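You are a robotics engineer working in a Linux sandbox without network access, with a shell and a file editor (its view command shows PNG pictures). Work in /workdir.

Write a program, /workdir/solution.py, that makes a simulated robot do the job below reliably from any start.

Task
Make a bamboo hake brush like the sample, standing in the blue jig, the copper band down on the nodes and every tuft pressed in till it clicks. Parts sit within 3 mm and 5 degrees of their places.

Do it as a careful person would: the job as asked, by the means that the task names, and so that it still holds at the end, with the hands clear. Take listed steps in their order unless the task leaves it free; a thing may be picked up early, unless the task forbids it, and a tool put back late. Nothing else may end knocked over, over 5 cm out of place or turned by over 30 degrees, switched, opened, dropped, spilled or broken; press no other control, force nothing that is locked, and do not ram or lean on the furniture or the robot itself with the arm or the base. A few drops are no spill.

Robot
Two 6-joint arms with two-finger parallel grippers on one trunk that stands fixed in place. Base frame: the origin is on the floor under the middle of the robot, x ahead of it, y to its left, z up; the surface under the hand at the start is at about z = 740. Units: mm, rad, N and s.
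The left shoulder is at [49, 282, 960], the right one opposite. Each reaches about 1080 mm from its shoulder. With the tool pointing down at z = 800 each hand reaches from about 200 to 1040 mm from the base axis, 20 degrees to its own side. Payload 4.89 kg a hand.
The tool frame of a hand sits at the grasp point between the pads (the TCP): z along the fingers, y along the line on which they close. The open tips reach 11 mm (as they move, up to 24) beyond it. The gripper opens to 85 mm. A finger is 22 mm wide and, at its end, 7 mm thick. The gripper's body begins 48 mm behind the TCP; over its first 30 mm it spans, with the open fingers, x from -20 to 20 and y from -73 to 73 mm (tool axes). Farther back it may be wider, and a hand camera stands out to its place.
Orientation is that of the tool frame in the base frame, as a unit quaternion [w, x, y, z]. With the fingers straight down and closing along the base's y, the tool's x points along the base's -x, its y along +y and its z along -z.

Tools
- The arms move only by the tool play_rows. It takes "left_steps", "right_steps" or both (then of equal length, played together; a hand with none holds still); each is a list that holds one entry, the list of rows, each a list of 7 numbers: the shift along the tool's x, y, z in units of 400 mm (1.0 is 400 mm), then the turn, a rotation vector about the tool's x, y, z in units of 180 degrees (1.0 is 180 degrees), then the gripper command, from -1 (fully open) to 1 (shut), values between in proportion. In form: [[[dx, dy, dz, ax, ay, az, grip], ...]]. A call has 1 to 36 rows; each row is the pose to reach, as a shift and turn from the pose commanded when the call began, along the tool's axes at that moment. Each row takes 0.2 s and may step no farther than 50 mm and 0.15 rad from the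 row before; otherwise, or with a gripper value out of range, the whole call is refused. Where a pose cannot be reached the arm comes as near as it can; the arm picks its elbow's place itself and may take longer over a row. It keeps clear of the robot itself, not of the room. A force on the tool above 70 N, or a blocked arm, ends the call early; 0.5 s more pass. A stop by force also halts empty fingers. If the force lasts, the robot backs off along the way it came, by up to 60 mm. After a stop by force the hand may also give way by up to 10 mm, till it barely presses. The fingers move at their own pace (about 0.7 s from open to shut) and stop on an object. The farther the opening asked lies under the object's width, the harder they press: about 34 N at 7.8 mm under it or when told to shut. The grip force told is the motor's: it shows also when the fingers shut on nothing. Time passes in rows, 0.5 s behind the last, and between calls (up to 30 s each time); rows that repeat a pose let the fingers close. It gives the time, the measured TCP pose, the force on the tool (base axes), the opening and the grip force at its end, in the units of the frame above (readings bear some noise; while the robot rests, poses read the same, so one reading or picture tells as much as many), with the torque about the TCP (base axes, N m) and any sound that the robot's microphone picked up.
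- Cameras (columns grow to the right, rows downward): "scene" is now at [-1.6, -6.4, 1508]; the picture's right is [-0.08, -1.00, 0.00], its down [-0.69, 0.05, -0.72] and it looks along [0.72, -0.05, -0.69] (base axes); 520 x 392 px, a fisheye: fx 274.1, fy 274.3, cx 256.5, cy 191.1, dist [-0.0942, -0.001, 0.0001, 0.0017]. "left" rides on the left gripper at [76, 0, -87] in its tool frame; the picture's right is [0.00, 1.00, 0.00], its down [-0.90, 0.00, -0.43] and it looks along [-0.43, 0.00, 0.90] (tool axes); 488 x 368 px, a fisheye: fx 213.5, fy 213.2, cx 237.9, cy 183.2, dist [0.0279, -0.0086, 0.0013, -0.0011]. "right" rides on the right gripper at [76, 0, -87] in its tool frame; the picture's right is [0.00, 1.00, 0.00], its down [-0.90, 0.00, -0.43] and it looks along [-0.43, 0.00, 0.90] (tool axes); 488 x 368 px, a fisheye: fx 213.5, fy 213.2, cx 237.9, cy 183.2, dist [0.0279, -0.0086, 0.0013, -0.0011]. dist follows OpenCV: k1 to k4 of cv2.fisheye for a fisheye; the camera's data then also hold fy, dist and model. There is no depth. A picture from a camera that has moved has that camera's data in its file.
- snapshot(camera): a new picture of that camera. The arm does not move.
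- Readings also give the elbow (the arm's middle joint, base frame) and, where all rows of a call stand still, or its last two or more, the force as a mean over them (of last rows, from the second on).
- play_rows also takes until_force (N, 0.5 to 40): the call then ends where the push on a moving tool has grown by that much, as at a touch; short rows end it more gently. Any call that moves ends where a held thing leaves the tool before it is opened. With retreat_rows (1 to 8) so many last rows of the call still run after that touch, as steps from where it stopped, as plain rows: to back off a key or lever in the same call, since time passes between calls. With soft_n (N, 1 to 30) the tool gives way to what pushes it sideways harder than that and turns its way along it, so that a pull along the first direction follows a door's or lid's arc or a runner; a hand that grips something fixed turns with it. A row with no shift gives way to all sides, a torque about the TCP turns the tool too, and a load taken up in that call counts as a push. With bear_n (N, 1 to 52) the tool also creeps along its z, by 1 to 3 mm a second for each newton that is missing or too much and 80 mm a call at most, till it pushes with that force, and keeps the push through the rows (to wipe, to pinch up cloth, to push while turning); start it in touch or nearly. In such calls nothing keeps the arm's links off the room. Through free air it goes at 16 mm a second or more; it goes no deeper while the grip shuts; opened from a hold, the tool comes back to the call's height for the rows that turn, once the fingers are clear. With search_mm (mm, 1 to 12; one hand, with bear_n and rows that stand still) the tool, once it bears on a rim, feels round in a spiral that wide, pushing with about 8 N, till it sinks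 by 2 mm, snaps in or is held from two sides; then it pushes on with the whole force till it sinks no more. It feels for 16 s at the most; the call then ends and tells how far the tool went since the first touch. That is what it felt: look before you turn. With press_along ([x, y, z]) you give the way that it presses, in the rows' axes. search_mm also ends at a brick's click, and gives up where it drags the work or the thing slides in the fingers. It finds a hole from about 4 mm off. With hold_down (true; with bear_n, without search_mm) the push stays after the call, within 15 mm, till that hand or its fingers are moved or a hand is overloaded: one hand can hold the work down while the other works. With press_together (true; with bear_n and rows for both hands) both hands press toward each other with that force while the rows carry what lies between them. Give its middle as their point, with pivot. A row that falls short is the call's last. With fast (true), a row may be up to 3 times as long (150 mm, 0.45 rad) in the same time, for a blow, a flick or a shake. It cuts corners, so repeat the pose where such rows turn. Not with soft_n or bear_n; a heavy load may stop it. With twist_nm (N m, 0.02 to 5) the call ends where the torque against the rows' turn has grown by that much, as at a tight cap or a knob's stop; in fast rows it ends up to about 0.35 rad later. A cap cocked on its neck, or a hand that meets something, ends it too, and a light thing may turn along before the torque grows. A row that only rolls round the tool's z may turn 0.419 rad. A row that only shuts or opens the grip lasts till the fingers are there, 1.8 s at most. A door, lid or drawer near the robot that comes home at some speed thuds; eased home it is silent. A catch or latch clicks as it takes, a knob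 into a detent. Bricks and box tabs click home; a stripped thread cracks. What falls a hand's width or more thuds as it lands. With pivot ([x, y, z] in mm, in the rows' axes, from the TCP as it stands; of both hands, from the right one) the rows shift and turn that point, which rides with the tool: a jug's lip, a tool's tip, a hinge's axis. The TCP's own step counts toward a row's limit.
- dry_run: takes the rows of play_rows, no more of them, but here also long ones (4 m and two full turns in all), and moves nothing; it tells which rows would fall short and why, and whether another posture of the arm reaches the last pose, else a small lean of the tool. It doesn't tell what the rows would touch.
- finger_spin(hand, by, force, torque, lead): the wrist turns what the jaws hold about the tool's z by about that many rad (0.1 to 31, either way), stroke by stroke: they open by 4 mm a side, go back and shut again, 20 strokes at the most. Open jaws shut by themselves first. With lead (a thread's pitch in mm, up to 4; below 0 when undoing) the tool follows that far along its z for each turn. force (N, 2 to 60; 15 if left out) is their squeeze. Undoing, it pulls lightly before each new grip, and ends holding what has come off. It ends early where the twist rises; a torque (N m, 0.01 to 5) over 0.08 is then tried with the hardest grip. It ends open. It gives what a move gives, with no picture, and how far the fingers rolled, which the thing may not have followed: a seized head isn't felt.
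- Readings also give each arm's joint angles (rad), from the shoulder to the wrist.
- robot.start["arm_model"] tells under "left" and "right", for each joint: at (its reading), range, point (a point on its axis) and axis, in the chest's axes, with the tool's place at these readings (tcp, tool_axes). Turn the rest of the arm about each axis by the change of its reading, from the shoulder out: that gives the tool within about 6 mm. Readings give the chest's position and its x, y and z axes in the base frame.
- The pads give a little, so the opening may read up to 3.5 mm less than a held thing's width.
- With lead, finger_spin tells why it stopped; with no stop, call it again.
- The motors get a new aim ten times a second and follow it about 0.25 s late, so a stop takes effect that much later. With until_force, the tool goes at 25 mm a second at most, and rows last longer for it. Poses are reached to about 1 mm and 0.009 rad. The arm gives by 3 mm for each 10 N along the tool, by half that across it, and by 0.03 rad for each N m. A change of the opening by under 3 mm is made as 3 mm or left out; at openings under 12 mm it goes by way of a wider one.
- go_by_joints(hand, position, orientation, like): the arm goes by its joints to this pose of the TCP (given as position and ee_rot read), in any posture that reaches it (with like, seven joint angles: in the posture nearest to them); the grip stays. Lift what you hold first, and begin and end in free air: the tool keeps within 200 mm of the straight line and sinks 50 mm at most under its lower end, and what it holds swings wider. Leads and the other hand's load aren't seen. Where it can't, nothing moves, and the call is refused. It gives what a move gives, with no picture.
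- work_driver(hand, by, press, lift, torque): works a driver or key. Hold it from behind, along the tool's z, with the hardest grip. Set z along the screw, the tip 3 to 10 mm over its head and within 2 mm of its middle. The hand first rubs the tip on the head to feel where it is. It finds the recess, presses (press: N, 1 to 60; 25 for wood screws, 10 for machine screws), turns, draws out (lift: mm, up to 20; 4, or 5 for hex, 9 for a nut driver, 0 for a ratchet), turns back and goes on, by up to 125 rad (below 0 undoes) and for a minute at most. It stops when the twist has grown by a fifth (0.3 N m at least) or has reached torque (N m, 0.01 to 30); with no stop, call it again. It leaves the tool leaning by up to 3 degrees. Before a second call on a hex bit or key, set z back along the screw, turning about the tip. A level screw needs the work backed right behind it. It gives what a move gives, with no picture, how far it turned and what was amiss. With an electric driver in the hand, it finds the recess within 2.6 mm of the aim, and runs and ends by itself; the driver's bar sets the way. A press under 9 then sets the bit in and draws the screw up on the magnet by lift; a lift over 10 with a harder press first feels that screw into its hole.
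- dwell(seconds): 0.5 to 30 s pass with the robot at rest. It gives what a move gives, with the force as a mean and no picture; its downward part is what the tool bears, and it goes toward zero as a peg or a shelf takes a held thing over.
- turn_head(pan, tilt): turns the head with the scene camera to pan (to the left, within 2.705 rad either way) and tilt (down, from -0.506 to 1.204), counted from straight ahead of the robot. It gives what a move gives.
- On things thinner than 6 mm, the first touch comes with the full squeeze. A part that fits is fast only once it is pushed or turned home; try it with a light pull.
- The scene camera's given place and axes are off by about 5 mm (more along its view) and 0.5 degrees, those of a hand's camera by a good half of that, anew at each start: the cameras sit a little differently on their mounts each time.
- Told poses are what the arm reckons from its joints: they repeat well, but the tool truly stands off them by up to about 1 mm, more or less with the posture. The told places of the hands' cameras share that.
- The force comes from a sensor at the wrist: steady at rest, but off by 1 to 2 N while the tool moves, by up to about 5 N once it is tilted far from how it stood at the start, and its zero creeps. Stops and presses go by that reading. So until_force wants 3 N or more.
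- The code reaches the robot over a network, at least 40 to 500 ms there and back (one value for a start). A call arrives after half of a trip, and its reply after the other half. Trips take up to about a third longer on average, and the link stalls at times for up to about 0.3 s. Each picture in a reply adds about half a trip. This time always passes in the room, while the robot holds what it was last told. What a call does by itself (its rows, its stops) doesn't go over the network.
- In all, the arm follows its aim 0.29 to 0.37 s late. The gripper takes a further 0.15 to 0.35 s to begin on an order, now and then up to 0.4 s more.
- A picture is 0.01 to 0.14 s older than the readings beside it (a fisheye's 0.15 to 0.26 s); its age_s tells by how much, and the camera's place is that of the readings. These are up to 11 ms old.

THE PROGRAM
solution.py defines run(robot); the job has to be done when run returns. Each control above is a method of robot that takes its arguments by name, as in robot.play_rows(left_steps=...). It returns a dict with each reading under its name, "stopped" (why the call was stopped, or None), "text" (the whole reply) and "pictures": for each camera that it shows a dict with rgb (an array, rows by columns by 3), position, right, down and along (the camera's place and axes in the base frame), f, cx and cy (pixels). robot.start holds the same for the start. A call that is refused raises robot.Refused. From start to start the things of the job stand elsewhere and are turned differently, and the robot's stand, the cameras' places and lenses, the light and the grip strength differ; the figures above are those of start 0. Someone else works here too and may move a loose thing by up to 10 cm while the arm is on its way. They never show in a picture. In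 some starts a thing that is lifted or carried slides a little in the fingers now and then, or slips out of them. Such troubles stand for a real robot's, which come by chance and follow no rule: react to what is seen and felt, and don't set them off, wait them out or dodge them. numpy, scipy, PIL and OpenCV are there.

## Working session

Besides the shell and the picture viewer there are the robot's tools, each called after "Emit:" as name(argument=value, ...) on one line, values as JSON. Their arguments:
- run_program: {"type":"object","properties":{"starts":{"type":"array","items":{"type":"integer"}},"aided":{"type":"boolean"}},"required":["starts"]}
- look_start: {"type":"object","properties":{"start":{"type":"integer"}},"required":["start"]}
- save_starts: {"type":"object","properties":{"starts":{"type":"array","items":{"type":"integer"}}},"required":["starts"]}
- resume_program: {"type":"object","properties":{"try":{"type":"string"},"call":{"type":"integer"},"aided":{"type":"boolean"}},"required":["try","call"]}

Start 0 reads:
time: 0.0
left_position: [625.0, 240.6, 1026.7]
left_ee_rot: [0.0, 0.0, 1.0, 0.0]
left_ft_force: [0.0, 0.0, 0.0]
left_wrist_torque: [0.0, 0.0, 0.0]
left_grip_width: 85.2
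left_grip_force: 0.0
left_joint angles: [0.079, 0.236, 0.0, 1.604, 1.841, 1.571, 0.079]
left_elbow: [159.0, 404.9, 1373.1]
right_position: [540.8, -309.3, 1019.8]
right_ee_rot: [0.0, 0.0, 1.0, 0.0]
right_ft_force: [0.0, 0.0, 0.0]
right_wrist_torque: [0.0, 0.0, 0.0]
right_grip_width: 85.2
right_grip_force: 0.0
right_joint angles: [-0.049, 0.007, 0.0, 1.883, 1.89, 1.571, -0.047]
right_elbow: [63.1, -413.1, 1385.1]
chest position: [0.0, -0.1, 960.1]
chest axes: [[1.0, 0.0, 0.0], [0.0, 1.0, 0.0], [0.0, 0.0, 1.0]]
head pan, tilt: [-0.077, 0.768]
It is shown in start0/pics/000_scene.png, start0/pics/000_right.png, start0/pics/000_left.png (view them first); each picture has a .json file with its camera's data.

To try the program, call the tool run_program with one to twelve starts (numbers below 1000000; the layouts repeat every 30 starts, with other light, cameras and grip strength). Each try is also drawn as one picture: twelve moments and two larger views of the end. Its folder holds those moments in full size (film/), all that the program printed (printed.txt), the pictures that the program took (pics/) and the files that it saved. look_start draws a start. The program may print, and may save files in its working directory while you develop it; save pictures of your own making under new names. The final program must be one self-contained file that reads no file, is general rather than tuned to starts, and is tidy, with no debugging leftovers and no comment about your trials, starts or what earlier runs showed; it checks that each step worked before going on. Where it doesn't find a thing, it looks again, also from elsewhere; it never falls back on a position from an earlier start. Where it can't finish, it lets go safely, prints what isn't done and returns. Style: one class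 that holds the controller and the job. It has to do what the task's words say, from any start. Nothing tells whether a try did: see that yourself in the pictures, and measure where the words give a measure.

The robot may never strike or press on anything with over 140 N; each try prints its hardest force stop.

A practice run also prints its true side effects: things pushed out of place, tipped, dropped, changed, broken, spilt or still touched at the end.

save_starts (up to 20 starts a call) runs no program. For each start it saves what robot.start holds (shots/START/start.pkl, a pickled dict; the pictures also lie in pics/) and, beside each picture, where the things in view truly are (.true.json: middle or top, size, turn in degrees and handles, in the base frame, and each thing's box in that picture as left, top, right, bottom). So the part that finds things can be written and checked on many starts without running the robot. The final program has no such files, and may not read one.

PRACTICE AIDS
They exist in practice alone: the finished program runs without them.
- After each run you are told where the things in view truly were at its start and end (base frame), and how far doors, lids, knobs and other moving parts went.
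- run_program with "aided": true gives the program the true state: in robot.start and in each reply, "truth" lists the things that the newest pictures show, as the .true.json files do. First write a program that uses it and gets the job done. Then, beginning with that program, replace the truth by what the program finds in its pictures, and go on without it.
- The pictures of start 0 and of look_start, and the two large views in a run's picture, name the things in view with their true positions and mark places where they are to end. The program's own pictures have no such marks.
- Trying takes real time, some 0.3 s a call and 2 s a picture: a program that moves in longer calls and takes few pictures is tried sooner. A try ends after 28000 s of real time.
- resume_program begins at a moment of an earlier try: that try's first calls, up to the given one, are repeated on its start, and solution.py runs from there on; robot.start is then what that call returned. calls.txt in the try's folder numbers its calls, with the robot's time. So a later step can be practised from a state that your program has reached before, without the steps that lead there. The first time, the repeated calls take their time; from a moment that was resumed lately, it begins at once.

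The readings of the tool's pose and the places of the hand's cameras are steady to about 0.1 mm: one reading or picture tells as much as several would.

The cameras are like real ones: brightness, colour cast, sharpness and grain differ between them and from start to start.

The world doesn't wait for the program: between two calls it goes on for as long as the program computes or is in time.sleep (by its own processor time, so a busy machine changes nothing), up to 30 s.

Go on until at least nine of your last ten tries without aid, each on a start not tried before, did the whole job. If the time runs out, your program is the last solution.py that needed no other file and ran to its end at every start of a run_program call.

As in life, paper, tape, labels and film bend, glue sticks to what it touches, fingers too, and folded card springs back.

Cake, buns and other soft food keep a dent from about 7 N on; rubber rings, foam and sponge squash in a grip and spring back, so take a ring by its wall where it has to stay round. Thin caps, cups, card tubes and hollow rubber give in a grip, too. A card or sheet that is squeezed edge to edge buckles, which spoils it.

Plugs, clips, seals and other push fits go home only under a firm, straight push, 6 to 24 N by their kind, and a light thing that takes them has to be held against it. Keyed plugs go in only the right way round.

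```bash
cd /workdir; ls -laR . | head -50; cat start0/pics/*.json; nproc; free -g; python3 -V
```

```text
.:
total 16
drwxr-xr-x  4 agent agent 4096 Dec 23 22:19 .
drwxr-xr-x 22 root  root  4096 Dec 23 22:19 ..
drwxr-xr-x  2 agent agent 4096 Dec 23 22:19 pics
drwxr-xr-x  3 agent agent 4096 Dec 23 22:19 start0

./pics:
total 8
drwxr-xr-x 2 agent agent 4096 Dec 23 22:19 .
drwxr-xr-x 4 agent agent 4096 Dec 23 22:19 ..

./start0:
total 12
drwxr-xr-x 3 agent agent 4096 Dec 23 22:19 .
drwxr-xr-x 4 agent agent 4096 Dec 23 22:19 ..
drwxr-xr-x 2 agent agent 4096 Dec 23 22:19 pics

./start0/pics:
total 812
drwxr-xr-x 2 agent agent   4096 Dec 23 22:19 .
drwxr-xr-x 3 agent agent   4096 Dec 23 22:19 ..
-rw-r--r-- 1 agent agent    271 Jan  1  1970 000_left.json
-rw-r--r-- 1 agent agent 257410 Jan  1  1970 000_left.png
-rw-r--r-- 1 agent agent    271 Jan  1  1970 000_right.json
-rw-r--r-- 1 agent agent 235807 Jan  1  1970 000_right.png
-rw-r--r-- 1 agent agent    270 Jan  1  1970 000_scene.json
-rw-r--r-- 1 agent agent 312649 Jan  1  1970 000_scene.png
{"position": [548.1, 240.6, 1114.7], "right": [-0.0003, 1.0, 0.0011], "down": [0.9022, -0.0003, 0.4314], "along": [0.4314, 0.0011, -0.9022], "f": 213.5, "cx": 237.9, "cy": 183.2, "fy": 213.2, "dist": [0.0279, -0.0086, 0.0013, -0.0011], "model": "fisheye", "age_s": 0.224}{"position": [465.2, -309.0, 1106.0], "right": [0.0002, 1.0, 0.0017], "down": [0.9023, -0.0009, 0.4312], "along": [0.4312, 0.0015, -0.9023], "f": 213.5, "cx": 237.9, "cy": 183.2, "fy": 213.2, "dist": [0.0279, -0.0086, 0.0013, -0.0011], "model": "fisheye", "age_s": 0.197}{"position": [-1.6, -6.4, 1508.0], "right": [-0.0762, -0.9971, 0.0], "down": [-0.6924, 0.0529, -0.7196], "along": [0.7175, -0.0548, -0.6944], "f": 274.1, "cx": 256.5, "cy": 191.1, "fy": 274.3, "dist": [-0.0942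, -0.001, 0.0001, 0.0017], "model": "fisheye", "age_s": 0.23}2
               total        used        free      shared  buff/cache   available
Mem:               3           0           3           0           0           3
Swap:              0           0           0
Python 3.13.15
```

View /workdir/start0/pics/000_scene.png

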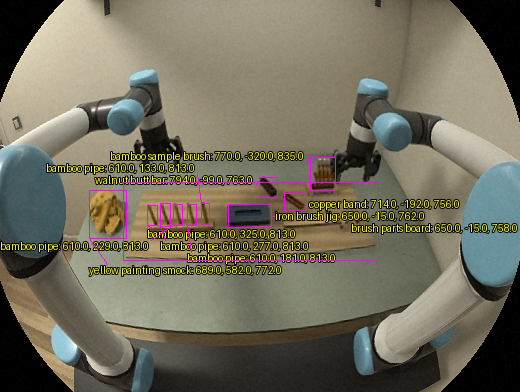

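View /workdir/start0/pics/000_right.png

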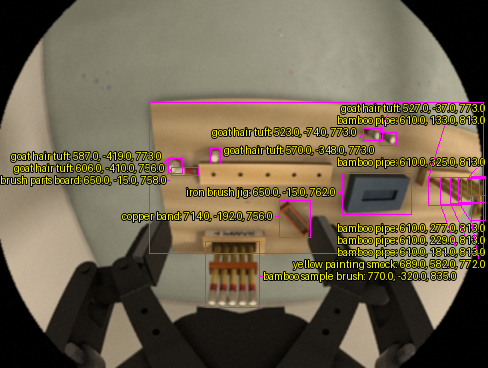

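View /workdir/start0/pics/000_left.png

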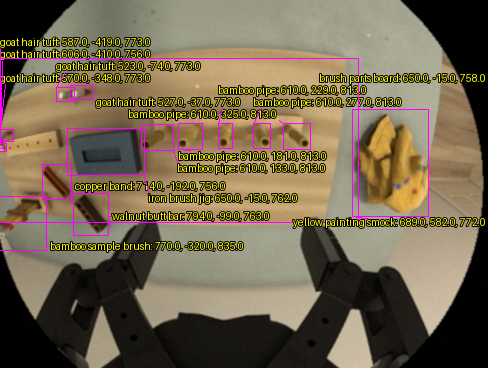

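Emit:
save_starts(starts=[0,1,2,3,4,5,6,7,8,9,10,11,12,13,14])

```text
shots/0: start.pkl, pics/000_scene.true.json, pics/000_right.true.json, pics/000_left.true.json
shots/1: start.pkl, pics/000_scene.true.json, pics/000_right.true.json, pics/000_left.true.json
shots/2: start.pkl, pics/000_scene.true.json, pics/000_right.true.json, pics/000_left.true.json
shots/3: start.pkl, pics/000_scene.true.json, pics/000_right.true.json, pics/000_left.true.json
shots/4: start.pkl, pics/000_scene.true.json, pics/000_right.true.json, pics/000_left.true.json
shots/5: start.pkl, pics/000_scene.true.json, pics/000_right.true.json, pics/000_left.true.json
shots/6: start.pkl, pics/000_scene.true.json, pics/000_right.true.json, pics/000_left.true.json
shots/7: start.pkl, pics/000_scene.true.json, pics/000_right.true.json, pics/000_left.true.json
shots/8: start.pkl, pics/000_scene.true.json, pics/000_right.true.json, pics/000_left.true.json
shots/9: start.pkl, pics/000_scene.true.json, pics/000_right.true.json, pics/000_left.true.json
shots/10: start.pkl, pics/000_scene.true.json, pics/000_right.true.json, pics/000_left.true.json
shots/11: start.pkl, pics/000_scene.true.json, pics/000_right.true.json, pics/000_left.true.json
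shots/12: start.pkl, pics/000_scene.true.json, pics/000_right.true.json, pics/000_left.true.json
shots/13: start.pkl, pics/000_scene.true.json, pics/000_right.true.json, pics/000_left.true.json
shots/14: start.pkl, pics/000_scene.true.json, pics/000_right.true.json, pics/000_left.true.json
```

Emit:
look_start(start=1)

```text
time: 0.0
left_position: [646.6, 350.9, 1032.5]
left_ee_rot: [0.0, 0.0, 1.0, 0.0]
left_ft_force: [0.0, 0.0, 0.0]
left_wrist_torque: [0.0, 0.0, 0.0]
left_grip_width: 85.3
left_grip_force: 0.0
left_joint angles: [-0.112, 0.227, 0.0, 1.599, 1.827, 1.571, -0.112]
left_elbow: [155.9, 423.9, 1373.9]
right_position: [540.0, -150.1, 1097.2]
right_ee_rot: [0.0, 0.0, 1.0, 0.0]
right_ft_force: [0.0, 0.0, 0.0]
right_wrist_torque: [0.0, 0.0, 0.0]
right_grip_width: 85.3
right_grip_force: 0.1
right_joint angles: [0.267, 0.105, 0.0, 1.576, 1.681, 1.571, 0.265]
right_elbow: [100.9, -402.0, 1383.0]
chest position: [-0.1, 0.0, 960.1]
chest axes: [[1.0, 0.0, 0.0], [0.0, 1.0, 0.0], [0.0, 0.0, 1.0]]
head pan, tilt: [-0.199, 0.838]
pictures: runs/002_start1/pics/000_scene.png, runs/002_start1/pics/000_right.png, runs/002_start1/pics/000_left.png
```

```bash
cd /workdir; ls; ls shots/0 shots/0/pics; cat shots/0/pics/000_right.true.json; echo; cat shots/0/pics/000_scene.true.json; python3 -c "
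import pickle
d=pickle.load(open('shots/0/start.pkl','rb'))
for k,v in d.items():
    if k=='pictures':
        for c,p in v.items(): print(c,{a:(b if a!='rgb' else b.shape) for a,b in p.items()})
    else: print(k,repr(v))
"
```

```text
pics
runs
shots
start0
shots/0:
pics
start.pkl

shots/0/pics:
000_left.json
000_left.png
000_left.true.json
000_right.json
000_right.png
000_right.true.json
000_scene.json
000_scene.png
000_scene.true.json
{"time_s": 0.0, "things": [{"name": "walnut butt bar", "centre": [794.0, -99.0, 763.0], "size": [92.0, 24.0, 28.0], "yaw": -153.0, "tilt": 0, "foot_top_z": [749.0, 777.0]}, {"name": "bamboo pipe", "centre": [610.0, 325.0, 813.0], "size": [16.0, 16.0, 120.0], "yaw": -90.0, "tilt": 0, "foot_top_z": [753.0, 873.0], "box": [467, 178, 485, 195]}, {"name": "bamboo pipe", "centre": [610.0, 277.0, 813.0], "size": [16.0, 16.0, 120.0], "yaw": -90.0, "tilt": 0, "foot_top_z": [753.0, 873.0], "box": [458, 177, 485, 202]}, {"name": "bamboo pipe", "centre": [610.0, 229.0, 813.0], "size": [16.0, 16.0, 120.0], "yaw": -90.0, "tilt": 0, "foot_top_z": [753.0, 873.0], "box": [450, 177, 479, 203]}, {"name": "bamboo pipe", "centre": [610.0, 181.0, 813.0], "size": [16.0, 16.0, 120.0], "yaw": -90.0, "tilt": 0, "foot_top_z": [753.0, 873.0], "box": [440, 177, 471, 204]}, {"name": "bamboo pipe", "centre": [610.0, 133.0, 813.0], "size": [16.0, 16.0, 120.0], "yaw": -90.0, "tilt": 0, "foot_top_z": [753.0, 873.0], "box": [428, 177, 461, 205]}, {"name": "copper band", "centre": [714.0, -192.0, 756.0], "size": [90.0, 23.0, 15.0], "yaw": -139.0, "tilt": 0, "foot_top_z": [749.0, 764.0], "box": [279, 200, 310, 237]}, {"name": "goat hair tuft", "centre": [570.0, -348.0, 773.0], "size": [15.0, 15.0, 49.0], "yaw": 123.0, "tilt": 0, "foot_top_z": [749.0, 798.0], "box": [210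, 148, 220, 163]}, {"name": "goat hair tuft", "centre": [527.0, -37.0, 773.0], "size": [15.0, 15.0, 49.0], "yaw": -169.0, "tilt": 0, "foot_top_z": [749.0, 798.0], "box": [379, 132, 396, 145]}, {"name": "goat hair tuft", "centre": [523.0, -74.0, 773.0], "size": [15.0, 15.0, 49.0], "yaw": -157.0, "tilt": 0, "foot_top_z": [749.0, 798.0], "box": [363, 128, 382, 140]}, {"name": "goat hair tuft", "centre": [606.0, -410.0, 756.0], "size": [15.0, 15.0, 49.0], "yaw": -10.0, "tilt": 88, "foot_top_z": [746.0, 765.0], "box": [171, 167, 198, 175]}, {"name": "goat hair tuft", "centre": [587.0, -419.0, 773.0], "size": [15.0, 15.0, 49.0], "yaw": 93.0, "tilt": 0, "foot_top_z": [749.0, 798.0], "box": [168, 158, 182, 173]}, {"name": "bamboo sample brush", "centre": [770.0, -320.0, 835.0], "size": [92.0, 24.0, 164.0], "yaw": -90.0, "tilt": 0, "foot_top_z": [753.0, 917.0], "box": [205, 241, 259, 307]}, {"name": "iron brush jig", "centre": [650.0, -15.0, 762.0], "size": [150.0, 80.0, 26.0], "yaw": -90.0, "tilt": 0, "foot_top_z": [749.0, 775.0], "box": [342, 173, 411, 214]}, {"name": "brush parts board", "centre": [650.0, -15.0, 758.0], "size": [900.0, 340.0, 37.0], "yaw": -90.0, "tilt": 0, "foot_top_z": [740.0, 777.0], "box": [149, 102, 483, 253]}, {"name": "yellow painting smock", "centre": [689.0, 582.0, 772.0], "corners": [[572.0, 535.0, 748.0], [645.0, 484.0, 742.0], [789.0, 653.0, 744.0], [741.0, 683.0, 743.0]], "top_z": 851.0, "own_corners": [[684.0, 661.0, 741.0], [694.0, 589.0, 741.0], [591.0, 533.0, 741.0], [766.0, 637.0, 741.0]], "lies_open": 0.2, "neck": [667.0, 499.0, 745.0], "box": [471, 176, 485, 220]}]}
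{"time_s": 0.0, "things": [{"name": "walnut butt bar", "centre": [794.0, -99.0, 763.0], "size": [92.0, 24.0, 28.0], "yaw": -153.0, "tilt": 0, "foot_top_z": [749.0, 777.0], "box": [259, 177, 277, 197]}, {"name": "bamboo pipe", "centre": [610.0, 325.0, 813.0], "size": [16.0, 16.0, 120.0], "yaw": -90.0, "tilt": 0, "foot_top_z": [753.0, 873.0], "box": [147, 205, 157, 225]}, {"name": "bamboo pipe", "centre": [610.0, 277.0, 813.0], "size": [16.0, 16.0, 120.0], "yaw": -90.0, "tilt": 0, "foot_top_z": [753.0, 873.0], "box": [160, 203, 170, 226]}, {"name": "bamboo pipe", "centre": [610.0, 229.0, 813.0], "size": [16.0, 16.0, 120.0], "yaw": -90.0, "tilt": 0, "foot_top_z": [753.0, 873.0], "box": [173, 204, 182, 225]}, {"name": "bamboo pipe", "centre": [610.0, 181.0, 813.0], "size": [16.0, 16.0, 120.0], "yaw": -90.0, "tilt": 0, "foot_top_z": [753.0, 873.0], "box": [187, 204, 196, 225]}, {"name": "bamboo pipe", "centre": [610.0, 133.0, 813.0], "size": [16.0, 16.0, 120.0], "yaw": -90.0, "tilt": 0, "foot_top_z": [753.0, 873.0], "box": [201, 203, 209, 224]}, {"name": "copper band", "centre": [714.0, -192.0, 756.0], "size": [90.0, 23.0, 15.0], "yaw": -139.0, "tilt": 0, "foot_top_z": [749.0, 764.0], "box": [284, 193, 305, 210]}, {"name": "goat hair tuft", "centre": [570.0, -348.0, 773.0], "size": [15.0, 15.0, 49.0], "yaw": 123.0, "tilt": 0, "foot_top_z": [749.0, 798.0]}, {"name": "goat hair tuft", "centre": [527.0, -37.0, 773.0], "size": [15.0, 15.0, 49.0], "yaw": -169.0, "tilt": 0, "foot_top_z": [749.0, 798.0]}, {"name": "goat hair tuft", "centre": [523.0, -74.0, 773.0], "size": [15.0, 15.0, 49.0], "yaw": -157.0, "tilt": 0, "foot_top_z": [749.0, 798.0]}, {"name": "goat hair tuft", "centre": [606.0, -410.0, 756.0], "size": [15.0, 15.0, 49.0], "yaw": -10.0, "tilt": 88, "foot_top_z": [746.0,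 765.0]}, {"name": "goat hair tuft", "centre": [587.0, -419.0, 773.0], "size": [15.0, 15.0, 49.0], "yaw": 93.0, "tilt": 0, "foot_top_z": [749.0, 798.0]}, {"name": "bamboo sample brush", "centre": [770.0, -320.0, 835.0], "size": [92.0, 24.0, 164.0], "yaw": -90.0, "tilt": 0, "foot_top_z": [753.0, 917.0], "box": [310, 157, 335, 190]}, {"name": "iron brush jig", "centre": [650.0, -15.0, 762.0], "size": [150.0, 80.0, 26.0], "yaw": -90.0, "tilt": 0, "foot_top_z": [749.0, 775.0], "box": [228, 204, 271, 227]}, {"name": "brush parts board", "centre": [650.0, -15.0, 758.0], "size": [900.0, 340.0, 37.0], "yaw": -90.0, "tilt": 0, "foot_top_z": [740.0, 777.0], "box": [123, 182, 377, 260]}, {"name": "yellow painting smock", "centre": [689.0, 582.0, 772.0], "corners": [[572.0, 535.0, 748.0], [645.0, 484.0, 742.0], [789.0, 653.0, 744.0], [741.0, 683.0, 743.0]], "top_z": 851.0, "own_corners": [[684.0, 661.0, 741.0], [694.0, 589.0, 741.0], [591.0, 533.0, 741.0], [766.0, 637.0, 741.0]], "lies_open": 0.2, "neck": [667.0, 499.0, 745.0], "box": [89, 190, 126, 238]}]}stopped None
text 'time: 0.0\nleft_position: [625.0, 240.6, 1026.7]\nleft_ee_rot: [0.0, 0.0, 1.0, 0.0]\nleft_ft_force: [0.0, 0.0, 0.0]\nleft_wrist_torque: [0.0, 0.0, 0.0]\nleft_grip_width: 85.2\nleft_grip_force: 0.0\nleft_joint angles: [0.079, 0.236, 0.0, 1.604, 1.841, 1.571, 0.079]\nleft_elbow: [159.0, 404.9, 1373.1]\nright_position: [540.8, -309.3, 1019.8]\nright_ee_rot: [0.0, 0.0, 1.0, 0.0]\nright_ft_force: [0.0, 0.0, 0.0]\nright_wrist_torque: [0.0, 0.0, 0.0]\nright_grip_width: 85.2\nright_grip_force: 0.0\nright_joint angles: [-0.049, 0.007, 0.0, 1.883, 1.89, 1.571, -0.047]\nright_elbow: [63.1, -413.1, 1385.1]\nchest position: [0.0, -0.1, 960.1]\nchest axes: [[1.0, 0.0, 0.0], [0.0, 1.0, 0.0], [0.0, 0.0, 1.0]]\nhead pan, tilt: [-0.077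, 0.768]'
time 0.0
left_position [625.0, 240.6, 1026.7]
left_ee_rot [0.0, 0.0, 1.0, 0.0]
left_ft_force [0.0, 0.0, 0.0]
left_wrist_torque [0.0, 0.0, 0.0]
left_grip_width 85.2
left_grip_force 0.0
left_joint angles [0.079, 0.236, 0.0, 1.604, 1.841, 1.571, 0.079]
left_elbow [159.0, 404.9, 1373.1]
right_position [540.8, -309.3, 1019.8]
right_ee_rot [0.0, 0.0, 1.0, 0.0]
right_ft_force [0.0, 0.0, 0.0]
right_wrist_torque [0.0, 0.0, 0.0]
right_grip_width 85.2
right_grip_force 0.0
right_joint angles [-0.049, 0.007, 0.0, 1.883, 1.89, 1.571, -0.047]
right_elbow [63.1, -413.1, 1385.1]
chest position [0.0, -0.1, 960.1]
chest axes [[1.0, 0.0, 0.0], [0.0, 1.0, 0.0], [0.0, 0.0, 1.0]]
head pan, tilt [-0.077, 0.768]
scene {'position': array([  -1.6,   -6.4, 1508. ]), 'right': array([-0.0762, -0.9971,  0.    ]), 'down': array([-0.6924,  0.0529, -0.7196]), 'along': array([ 0.7175, -0.0548, -0.6944]), 'f': 274.1, 'cx': 256.5, 'cy': 191.1, 'fy': 274.3, 'dist': array([-0.0942, -0.001 ,  0.0001,  0.0017]), 'model': 'fisheye', 'age_s': 0.23, 'rgb': (392, 520, 3)}
right {'position': array([ 465.2, -309. , 1106. ]), 'right': array([2.0e-04, 1.0e+00, 1.7e-03]), 'down': array([ 9.023e-01, -9.000e-04,  4.312e-01]), 'along': array([ 0.4312,  0.0015, -0.9023]), 'f': 213.5, 'cx': 237.9, 'cy': 183.2, 'fy': 213.2, 'dist': array([ 0.0279, -0.0086,  0.0013, -0.0011]), 'model': 'fisheye', 'age_s': 0.197, 'rgb': (368, 488, 3)}
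left {'position': array([ 548.1,  240.6, 1114.7]), 'right': array([-3.0e-04,  1.0e+00,  1.1e-03]), 'down': array([ 9.022e-01, -3.000e-04,  4.314e-01]), 'along': array([ 0.4314,  0.0011, -0.9022]), 'f': 213.5, 'cx': 237.9, 'cy': 183.2, 'fy': 213.2, 'dist': array([ 0.0279, -0.0086,  0.0013, -0.0011]), 'model': 'fisheye', 'age_s': 0.224, 'rgb': (368, 488, 3)}
arm_model {'left': {'at': [0.07906, 0.23632, 0.0, 1.60396, 1.84097, 1.5701, 0.07906], 'range': [[-2.96706, 2.96706], [-1.65806, 1.95477], [0.0, 0.0], [0.03491, 2.86234], [-1.15192, 4.76475], [-2.96706, 2.96706], [-3.05433, 3.05433]], 'point': [[60.0, 420.0, 0.0], [49.1, 282.4, 0.0], [49.1, 282.4, 0.0], [158.7, 405.2, 413.2], [535.3, 375.3, 308.8], [525.3, 248.7, 308.8], [625.0, 240.7, 208.8]], 'axis': [[0.0, 0.0, -1.0], [0.079, 0.9969, 0.0], [0.0, 0.0, 0.0], [0.079, 0.9969, 0.0], [-0.079, -0.9969, 0.0], [0.9969, -0.079, 0.0006], [-0.0005, 0.0007, 1.0]], 'slides': [False, False, False, False, False, False, False], 'tcp': [625.1, 240.6, 66.8], 'tool_axes': [[-1.0, 0.0, -0.0005], [0.0, 1.0, -0.0007], [0.0005, -0.0007, -1.0]]}, 'right': {'at': [-0.04869, 0.00646, 0.0, 1.88373, 1.89037, 1.5708, -0.048], 'range': [[-2.96706, 2.96706], [-1.65806, 1.95477], [0.0, 0.0], [0.03491, 2.86234], [-1.15192, 4.76475], [-2.96706, 2.96706], [-3.05433, 3.05433]], 'point': [[60.0, -420.0, 0.0], [66.7, -282.2, 0.0], [66.7, -282.2, 0.0], [63.1, -413.1, 425.0], [434.8, -431.2, 301.9], [441.0, -304.4, 301.9], [540.9, -309.3, 201.9]], 'axis': [[0.0, 0.0, 1.0], [0.0486, 0.9988, 0.0], [0.0, 0.0, 0.0], [0.0486, 0.9988, 0.0], [-0.0486, -0.9988, 0.0], [-0.9988, 0.0486, 0.0], [0.0, 0.0, -1.0]], 'slides': [False, False, False, False, False, False, False], 'tcp': [540.9, -309.3, 59.8], 'tool_axes': [[-1.0, 0.0007, 0.0], [0.0007, 1.0, 0.0], [0.0, 0.0, -1.0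]]}}
```

Emit:
save_starts(starts=[15,16,17,18,19,20,21,22,23,24,25,26,27,28,29])

```text
shots/15: start.pkl, pics/000_scene.true.json, pics/000_right.true.json, pics/000_left.true.json
shots/16: start.pkl, pics/000_scene.true.json, pics/000_right.true.json, pics/000_left.true.json
shots/17: start.pkl, pics/000_scene.true.json, pics/000_right.true.json, pics/000_left.true.json
shots/18: start.pkl, pics/000_scene.true.json, pics/000_right.true.json, pics/000_left.true.json
shots/19: start.pkl, pics/000_scene.true.json, pics/000_right.true.json, pics/000_left.true.json
shots/20: start.pkl, pics/000_scene.true.json, pics/000_right.true.json, pics/000_left.true.json
shots/21: start.pkl, pics/000_scene.true.json, pics/000_right.true.json, pics/000_left.true.json
shots/22: start.pkl, pics/000_scene.true.json, pics/000_right.true.json, pics/000_left.true.json
shots/23: start.pkl, pics/000_scene.true.json, pics/000_right.true.json, pics/000_left.true.json
shots/24: start.pkl, pics/000_scene.true.json, pics/000_right.true.json, pics/000_left.true.json
shots/25: start.pkl, pics/000_scene.true.json, pics/000_right.true.json, pics/000_left.true.json
shots/26: start.pkl, pics/000_scene.true.json, pics/000_right.true.json, pics/000_left.true.json
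shots/27: start.pkl, pics/000_scene.true.json, pics/000_right.true.json, pics/000_left.true.json
shots/28: start.pkl, pics/000_scene.true.json, pics/000_right.true.json, pics/000_left.true.json
shots/29: start.pkl, pics/000_scene.true.json, pics/000_right.true.json, pics/000_left.true.json
```

```bash
cd /workdir; cat > summ.py <<'E'
import json,pickle
for s in range(30):
    d=pickle.load(open(f'shots/{s}/start.pkl','rb'))
    T={}
    for c in ['scene','left','right']:
        for t in json.load(open(f'shots/{s}/pics/000_{c}.true.json'))['things']:
            T[(t['name'],tuple(t['centre']))]=t
    print('==',s,'L',d['left_position'],'R',d['right_position'])
    out={}
    for (n,c),t in T.items():
        out.setdefault(n,[]).append(f"({c[0]:.0f},{c[1]:.0f},{c[2]:.0f} y{t.get('yaw',0):.0f}"+(f" t{t['tilt']}" if t.get('tilt') else '')+")"+('' if n in('goat hair tuft','bamboo pipe') else str([int(v) for v in t.get('size',[])])))
    for n,v in out.items(): print('  ',n.split()[-1],' '.join(v))
E
python3 summ.py | head -150
```

```text
== 0 L [625.0, 240.6, 1026.7] R [540.8, -309.3, 1019.8]
   bar (794,-99,763 y-153)[92, 24, 28]
   pipe (610,325,813 y-90) (610,277,813 y-90) (610,229,813 y-90) (610,181,813 y-90) (610,133,813 y-90)
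   band (714,-192,756 y-139)[90, 23, 15]
   tuft (570,-348,773 y123) (527,-37,773 y-169) (523,-74,773 y-157) (606,-410,756 y-10 t88) (587,-419,773 y93)
   brush (770,-320,835 y-90)[92, 24, 164]
   jig (650,-15,762 y-90)[150, 80, 26]
   board (650,-15,758 y-90)[900, 340, 37]
   smock (689,582,772 y0)[]
== 1 L [646.6, 350.9, 1032.5] R [540.0, -150.1, 1097.2]
   bar (808,49,763 y-170)[92, 24, 28]
   pipe (610,375,813 y-90) (610,327,813 y-90) (610,279,813 y-90) (610,231,813 y-90) (610,183,813 y-90)
   band (793,184,756 y-54)[90, 23, 15]
   tuft (610,-113,780 y-90) (575,-363,773 y-109) (582,-302,773 y180) (611,-372,773 y-142) (610,-305,780 y-90)
   brush (770,-270,835 y-90)[92, 24, 164]
   smock (689,632,772 y0)[]
   jig (650,35,762 y-90)[150, 80, 26]
   board (650,35,758 y-90)[900, 340, 37]
== 2 L [543.0, 140.2, 1015.3] R [638.2, -324.1, 1019.6]
   bar (669,115,763 y-97)[92, 24, 28]
   pipe (610,275,813 y-90) (610,227,813 y-90) (610,179,813 y-90) (610,131,813 y-90) (610,83,813 y-90)
   band (778,-128,756 y-106)[90, 23, 15]
   tuft (542,-95,773 y13) (577,-388,773 y176) (610,-309,780 y-90) (608,-448,773 y127) (614,-491,773 y-144)
   brush (770,-370,835 y-90)[92, 24, 164]
   jig (650,-65,762 y-90)[150, 80, 26]
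   board (650,-65,758 y-90)[900, 340, 37]
== 3 L [625.4, 252.2, 1086.9] R [666.9, -316.4, 1032.1]
   bar (857,-31,763 y88)[92, 24, 28]
   pipe (660,325,813 y-90) (660,277,813 y-90) (660,229,813 y-90) (660,181,813 y-90) (660,133,813 y-90)
   band (777,-140,756 y-156)[90, 23, 15]
   tuft (646,-451,773 y41) (622,-345,773 y-63) (660,-259,780 y-90) (635,-398,773 y149) (615,-96,773 y-81)
   brush (820,-320,835 y-90)[92, 24, 164]
   jig (700,-15,762 y-90)[150, 80, 26]
   board (700,-15,758 y-90)[900, 340, 37]
== 4 L [571.5, 332.6, 1073.7] R [601.4, -185.4, 1073.1]
   bar (683,165,763 y-118)[92, 24, 28]
   pipe (610,325,813 y-90) (610,277,813 y-90) (610,229,813 y-90) (610,181,813 y-90) (610,133,813 y-90)
   band (783,-8,756 y46)[90, 23, 15]
   tuft (606,-408,773 y-37) (610,-211,780 y-90) (610,-259,780 y-90) (610,-307,780 y-90) (610,-355,780 y-90)
   brush (770,-320,835 y-90)[92, 24, 164]
   jig (650,-15,762 y-90)[150, 80, 26]
   board (650,-15,758 y-90)[900, 340, 37]
   smock (689,582,772 y0)[]
== 5 L [549.6, 256.4, 1025.1] R [503.3, -245.9, 1088.9]
   bar (858,223,763 y-167)[92, 24, 28]
   pipe (660,375,813 y-90) (660,327,813 y-90) (660,279,813 y-90) (660,231,813 y-90) (660,183,813 y-90)
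   band (831,-131,756 y-61)[90, 23, 15]
   tuft (602,-38,773 y154) (656,-344,773 y-94) (628,-293,773 y-62) (660,-257,780 y-90) (647,-404,773 y35)
   jig (700,35,762 y-90)[150, 80, 26]
   board (700,35,758 y-90)[900, 340, 37]
   brush (820,-270,835 y-90)[92, 24, 164]
== 6 L [523.8, 199.7, 1070.7] R [621.7, -267.5, 1001.0]
   bar (850,8,763 y34)[92, 24, 28]
   pipe (660,375,813 y-90) (660,327,813 y-90) (660,279,813 y-90) (660,231,813 y-90) (660,183,813 y-90)
   band (834,-89,756 y32)[90, 23, 15]
   tuft (591,6,773 y-85) (628,-32,773 y-44) (595,-53,773 y77) (634,-361,756 y-15 t88) (648,-404,773 y-17)
   brush (820,-270,835 y-90)[92, 24, 164]
   jig (700,35,762 y-90)[150, 80, 26]
   board (700,35,758 y-90)[900, 340, 37]
== 7 L [586.4, 277.6, 1072.7] R [717.0, -362.4, 1007.7]
   bar (863,107,763 y119)[92, 24, 28]
   pipe (710,375,813 y-90) (710,327,813 y-90) (710,279,813 y-90) (710,231,813 y-90) (710,183,813 y-90)
   band (855,-91,756 y-160)[90, 23, 15]
   tuft (710,-113,780 y-90) (710,-161,780 y-90) (697,-347,773 y89) (675,-383,773 y105) (657,-309,756 y-94 t88)
   brush (870,-270,835 y-90)[92, 24, 164]
   jig (750,35,762 y-90)[150, 80, 26]
   board (750,35,758 y-90)[900, 340, 37]
== 8 L [576.7, 226.8, 1083.0] R [511.3, -229.6, 1094.5]
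   bar (710,115,763 y-19)[92, 24, 28]
   pipe (610,325,813 y-90) (610,277,813 y-90) (610,229,813 y-90) (610,181,813 y-90) (610,133,813 y-90)
   band (722,-210,756 y-118)[90, 23, 15]
   tuft (563,-94,773 y70) (597,-108,756 y-176 t88) (610,-259,780 y-90) (580,-372,773 y30) (612,-394,773 y104)
   brush (770,-320,835 y-90)[92, 24, 164]
   jig (650,-15,762 y-90)[150, 80, 26]
   board (650,-15,758 y-90)[900, 340, 37]
== 9 L [534.1, 170.9, 1080.5] R [522.0, -204.0, 1101.0]
   bar (846,130,763 y165)[92, 24, 28]
   pipe (660,275,813 y-90) (660,227,813 y-90) (660,179,813 y-90) (660,131,813 y-90) (660,83,813 y-90)
   band (842,-96,756 y-86)[90, 23, 15]
   tuft (568,-132,773 y85) (660,-261,780 y-90) (647,-176,773 y54) (635,-435,773 y1) (660,-405,780 y-90)
   jig (700,-65,762 y-90)[150, 80, 26]
   board (700,-65,758 y-90)[900, 340, 37]
   brush (820,-370,835 y-90)[92, 24, 164]
== 10 L [566.3, 268.0, 1081.5] R [521.4, -205.4, 1077.7]
   bar (798,-72,763 y114)[92, 24, 28]
   pipe (610,325,813 y-90) (610,277,813 y-90) (610,229,813 y-90) (610,181,813 y-90) (610,133,813 y-90)
   band (781,61,756 y23)[90, 23, 15]
   tuft (573,-387,773 y-115) (576,-96,773 y166) (610,-259,780 y-90) (591,-425,773 y-1) (574,-329,773 y-75)
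   brush (770,-320,835 y-90)[92, 24, 164]
   jig (650,-15,762 y-90)[150, 80, 26]
   board (650,-15,758 y-90)[900, 340, 37]
== 11 L [509.5, 234.1, 1098.1] R [520.3, -209.1, 1046.4]
   bar (792,189,763 y61)[92, 24, 28]
   pipe (610,325,813 y-90) (610,277,813 y-90) (610,229,813 y-90) (610,181,813 y-90) (610,133,813 y-90)
   band (801,-40,756 y78)[90, 23, 15]
   tuft (610,-163,780 y-90) (571,-377,773 y-138) (610,-259,780 y-90) (595,-429,773 y121) (610,-123,773 y-90)
   brush (770,-320,835 y-90)[92, 24, 164]
   jig (650,-15,762 y-90)[150, 80, 26]
   board (650,-15,758 y-90)[900, 340, 37]
== 12 L [595.6, 281.1, 1090.4] R [705.9, -286.0, 1017.7]
   bar (787,-95,763 y24)[92, 24, 28]
   pipe (610,375,813 y-90) (610,327,813 y-90) (610,279,813 y-90) (610,231,813 y-90) (610,183,813 y-90)
   band (814,44,756 y108)[90, 23, 15]
   tuft (569,-15,773 y-106) (601,-56,756 y-167 t88) (570,-48,773 y51) (531,-4,773 y124) (580,-289,773 y115)
   brush (770,-270,835 y-90)[92, 24, 164]
   jig (650,35,762 y-90)[150, 80, 26]
   board (650,35,758 y-90)[900, 340, 37]
== 13 L [592.7, 263.2, 1044.0] R [559.7, -290.8, 1014.3]
   bar (762,190,763 y-50)[92, 24, 28]
   pipe (660,325,813 y-90) (660,277,813 y-90) (660,229,813 y-90) (660,181,813 y-90) (660,133,813 y-90)
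   band (850,-118,756 y-177)[90, 23, 15]
   tuft (658,-443,773 y-47) (593,-61,773 y-162) (660,-259,780 y-90) (650,-127,773 y-17) (634,-392,773 y-69)
   brush (820,-320,835 y-90)[92, 24, 164]
   jig (700,-15,762 y-90)[150, 80, 26]
   board (700,-15,758 y-90)[900, 340, 37]
   smock (739,582,772 y0)[]
== 14 L [520.9, 206.7, 1014.4] R [583.4, -253.5, 996.6]
   bar (777,-3,763 y-10)[92, 24, 28]
   pipe (610,325,813 y-90) (610,277,813 y-90) (610,229,813 y-90) (610,181,813 y-90) (610,133,813 y-90)
   band (681,-209,756 y33)[90, 23, 15]
   tuft (556,-41,773 y170) (513,-56,773 y-166) (610,-259,780 y-90) (561,-104,773 y-60) (592,-402,773 y88)
   brush (770,-320,835 y-90)[92, 24, 164]
   jig (650,-15,762 y-90)[150, 80, 26]
   board (650,-15,758 y-90)[900, 340, 37]
== 15 L [500.2, 252.9, 1069.4] R [595.3, -210.0, 1081.4]
   bar (802,73,763 y-62)[92, 24, 28]
   pipe (610,325,813 y-90) (610,277,813 y-90) (610,229,813 y-90) (610,181,813 y-90) (610,133,813 y-90)
   band (719,-207,756 y3)[90, 23, 15]
   tuft (597,-393,773 y-44) (579,-426,773 y131) (580,-97,773 y-7) (610,-307,780 y-90) (610,-355,780 y-90)
   brush (770,-320,835 y-90)[92, 24, 164]
   jig (650,-15,762 y-90)[150, 80, 26]
   board (650,-15,758 y-90)[900, 340, 37]
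== 16 L [542.2, 383.8, 1073.1] R [549.1, -110.5, 1053.3]
   bar (792,2,763 y38)[92, 24, 28]
   pipe (610,375,813 y-90) (610,327,813 y-90) (610,279,813 y-90) (610,231,813 y-90) (610,183,813 y-90)
   band (743,184,756 y-109)[90, 23, 15]
   tuft (612,-63,773 y-49) (573,-45,773 y-119) (511,-44,773 y155) (575,-375,773 y44) (610,-305,780 y-90)
   jig (650,35,762 y-90)[150, 80, 26]
   board (650,35,758 y-90)[900, 340, 37]
   brush (770,-270,835 y-90)[92, 24, 164]
   smock (689,632,772 y0)[]
== 17 L [534.0, 168.4, 1081.1] R [529.6, -344.7, 1089.6]
   bar (760,-173,763 y22)[92, 24, 28]
   pipe (610,225,813 y-90) (610,177,813 y-90) (610,129,813 y-90) (610,81,813 y-90) (610,33,813 y-90)
   band (768,10,756 y-173)[90, 23, 15]
   tuft (577,-505,773 y100) (610,-311,780 y-90) (514,-165,773 y119) (611,-519,773 y25) (610,-455,780 y-90)
   brush (770,-420,835 y-90)[92, 24, 164]
   jig (650,-115,762 y-90)[150, 80, 26]
   board (650,-115,758 y-90)[900, 340, 37]
== 18 L [647.1, 244.9, 1035.4] R [716.0, -260.7, 998.6]
```

```bash
cd /workdir; mkdir -p v; python3 -c "
from PIL import Image
ims=[Image.open(f'shots/0/pics/000_{c}.png') for c in ['right','left']]
a=ims[0].crop((140,90,488,320)).resize((348*4,230*4),Image.BICUBIC); a.save('v/a.png')
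a=ims[1].crop((0,40,348,270)).resize((348*4,230*4),Image.BICUBIC); a.save('v/b.png')
a=Image.open('shots/0/pics/000_scene.png').crop((110,140,390,280)).resize((280*5,140*5),Image.BICUBIC); a.save('v/c.png')
"
```

```text
(no output)
```

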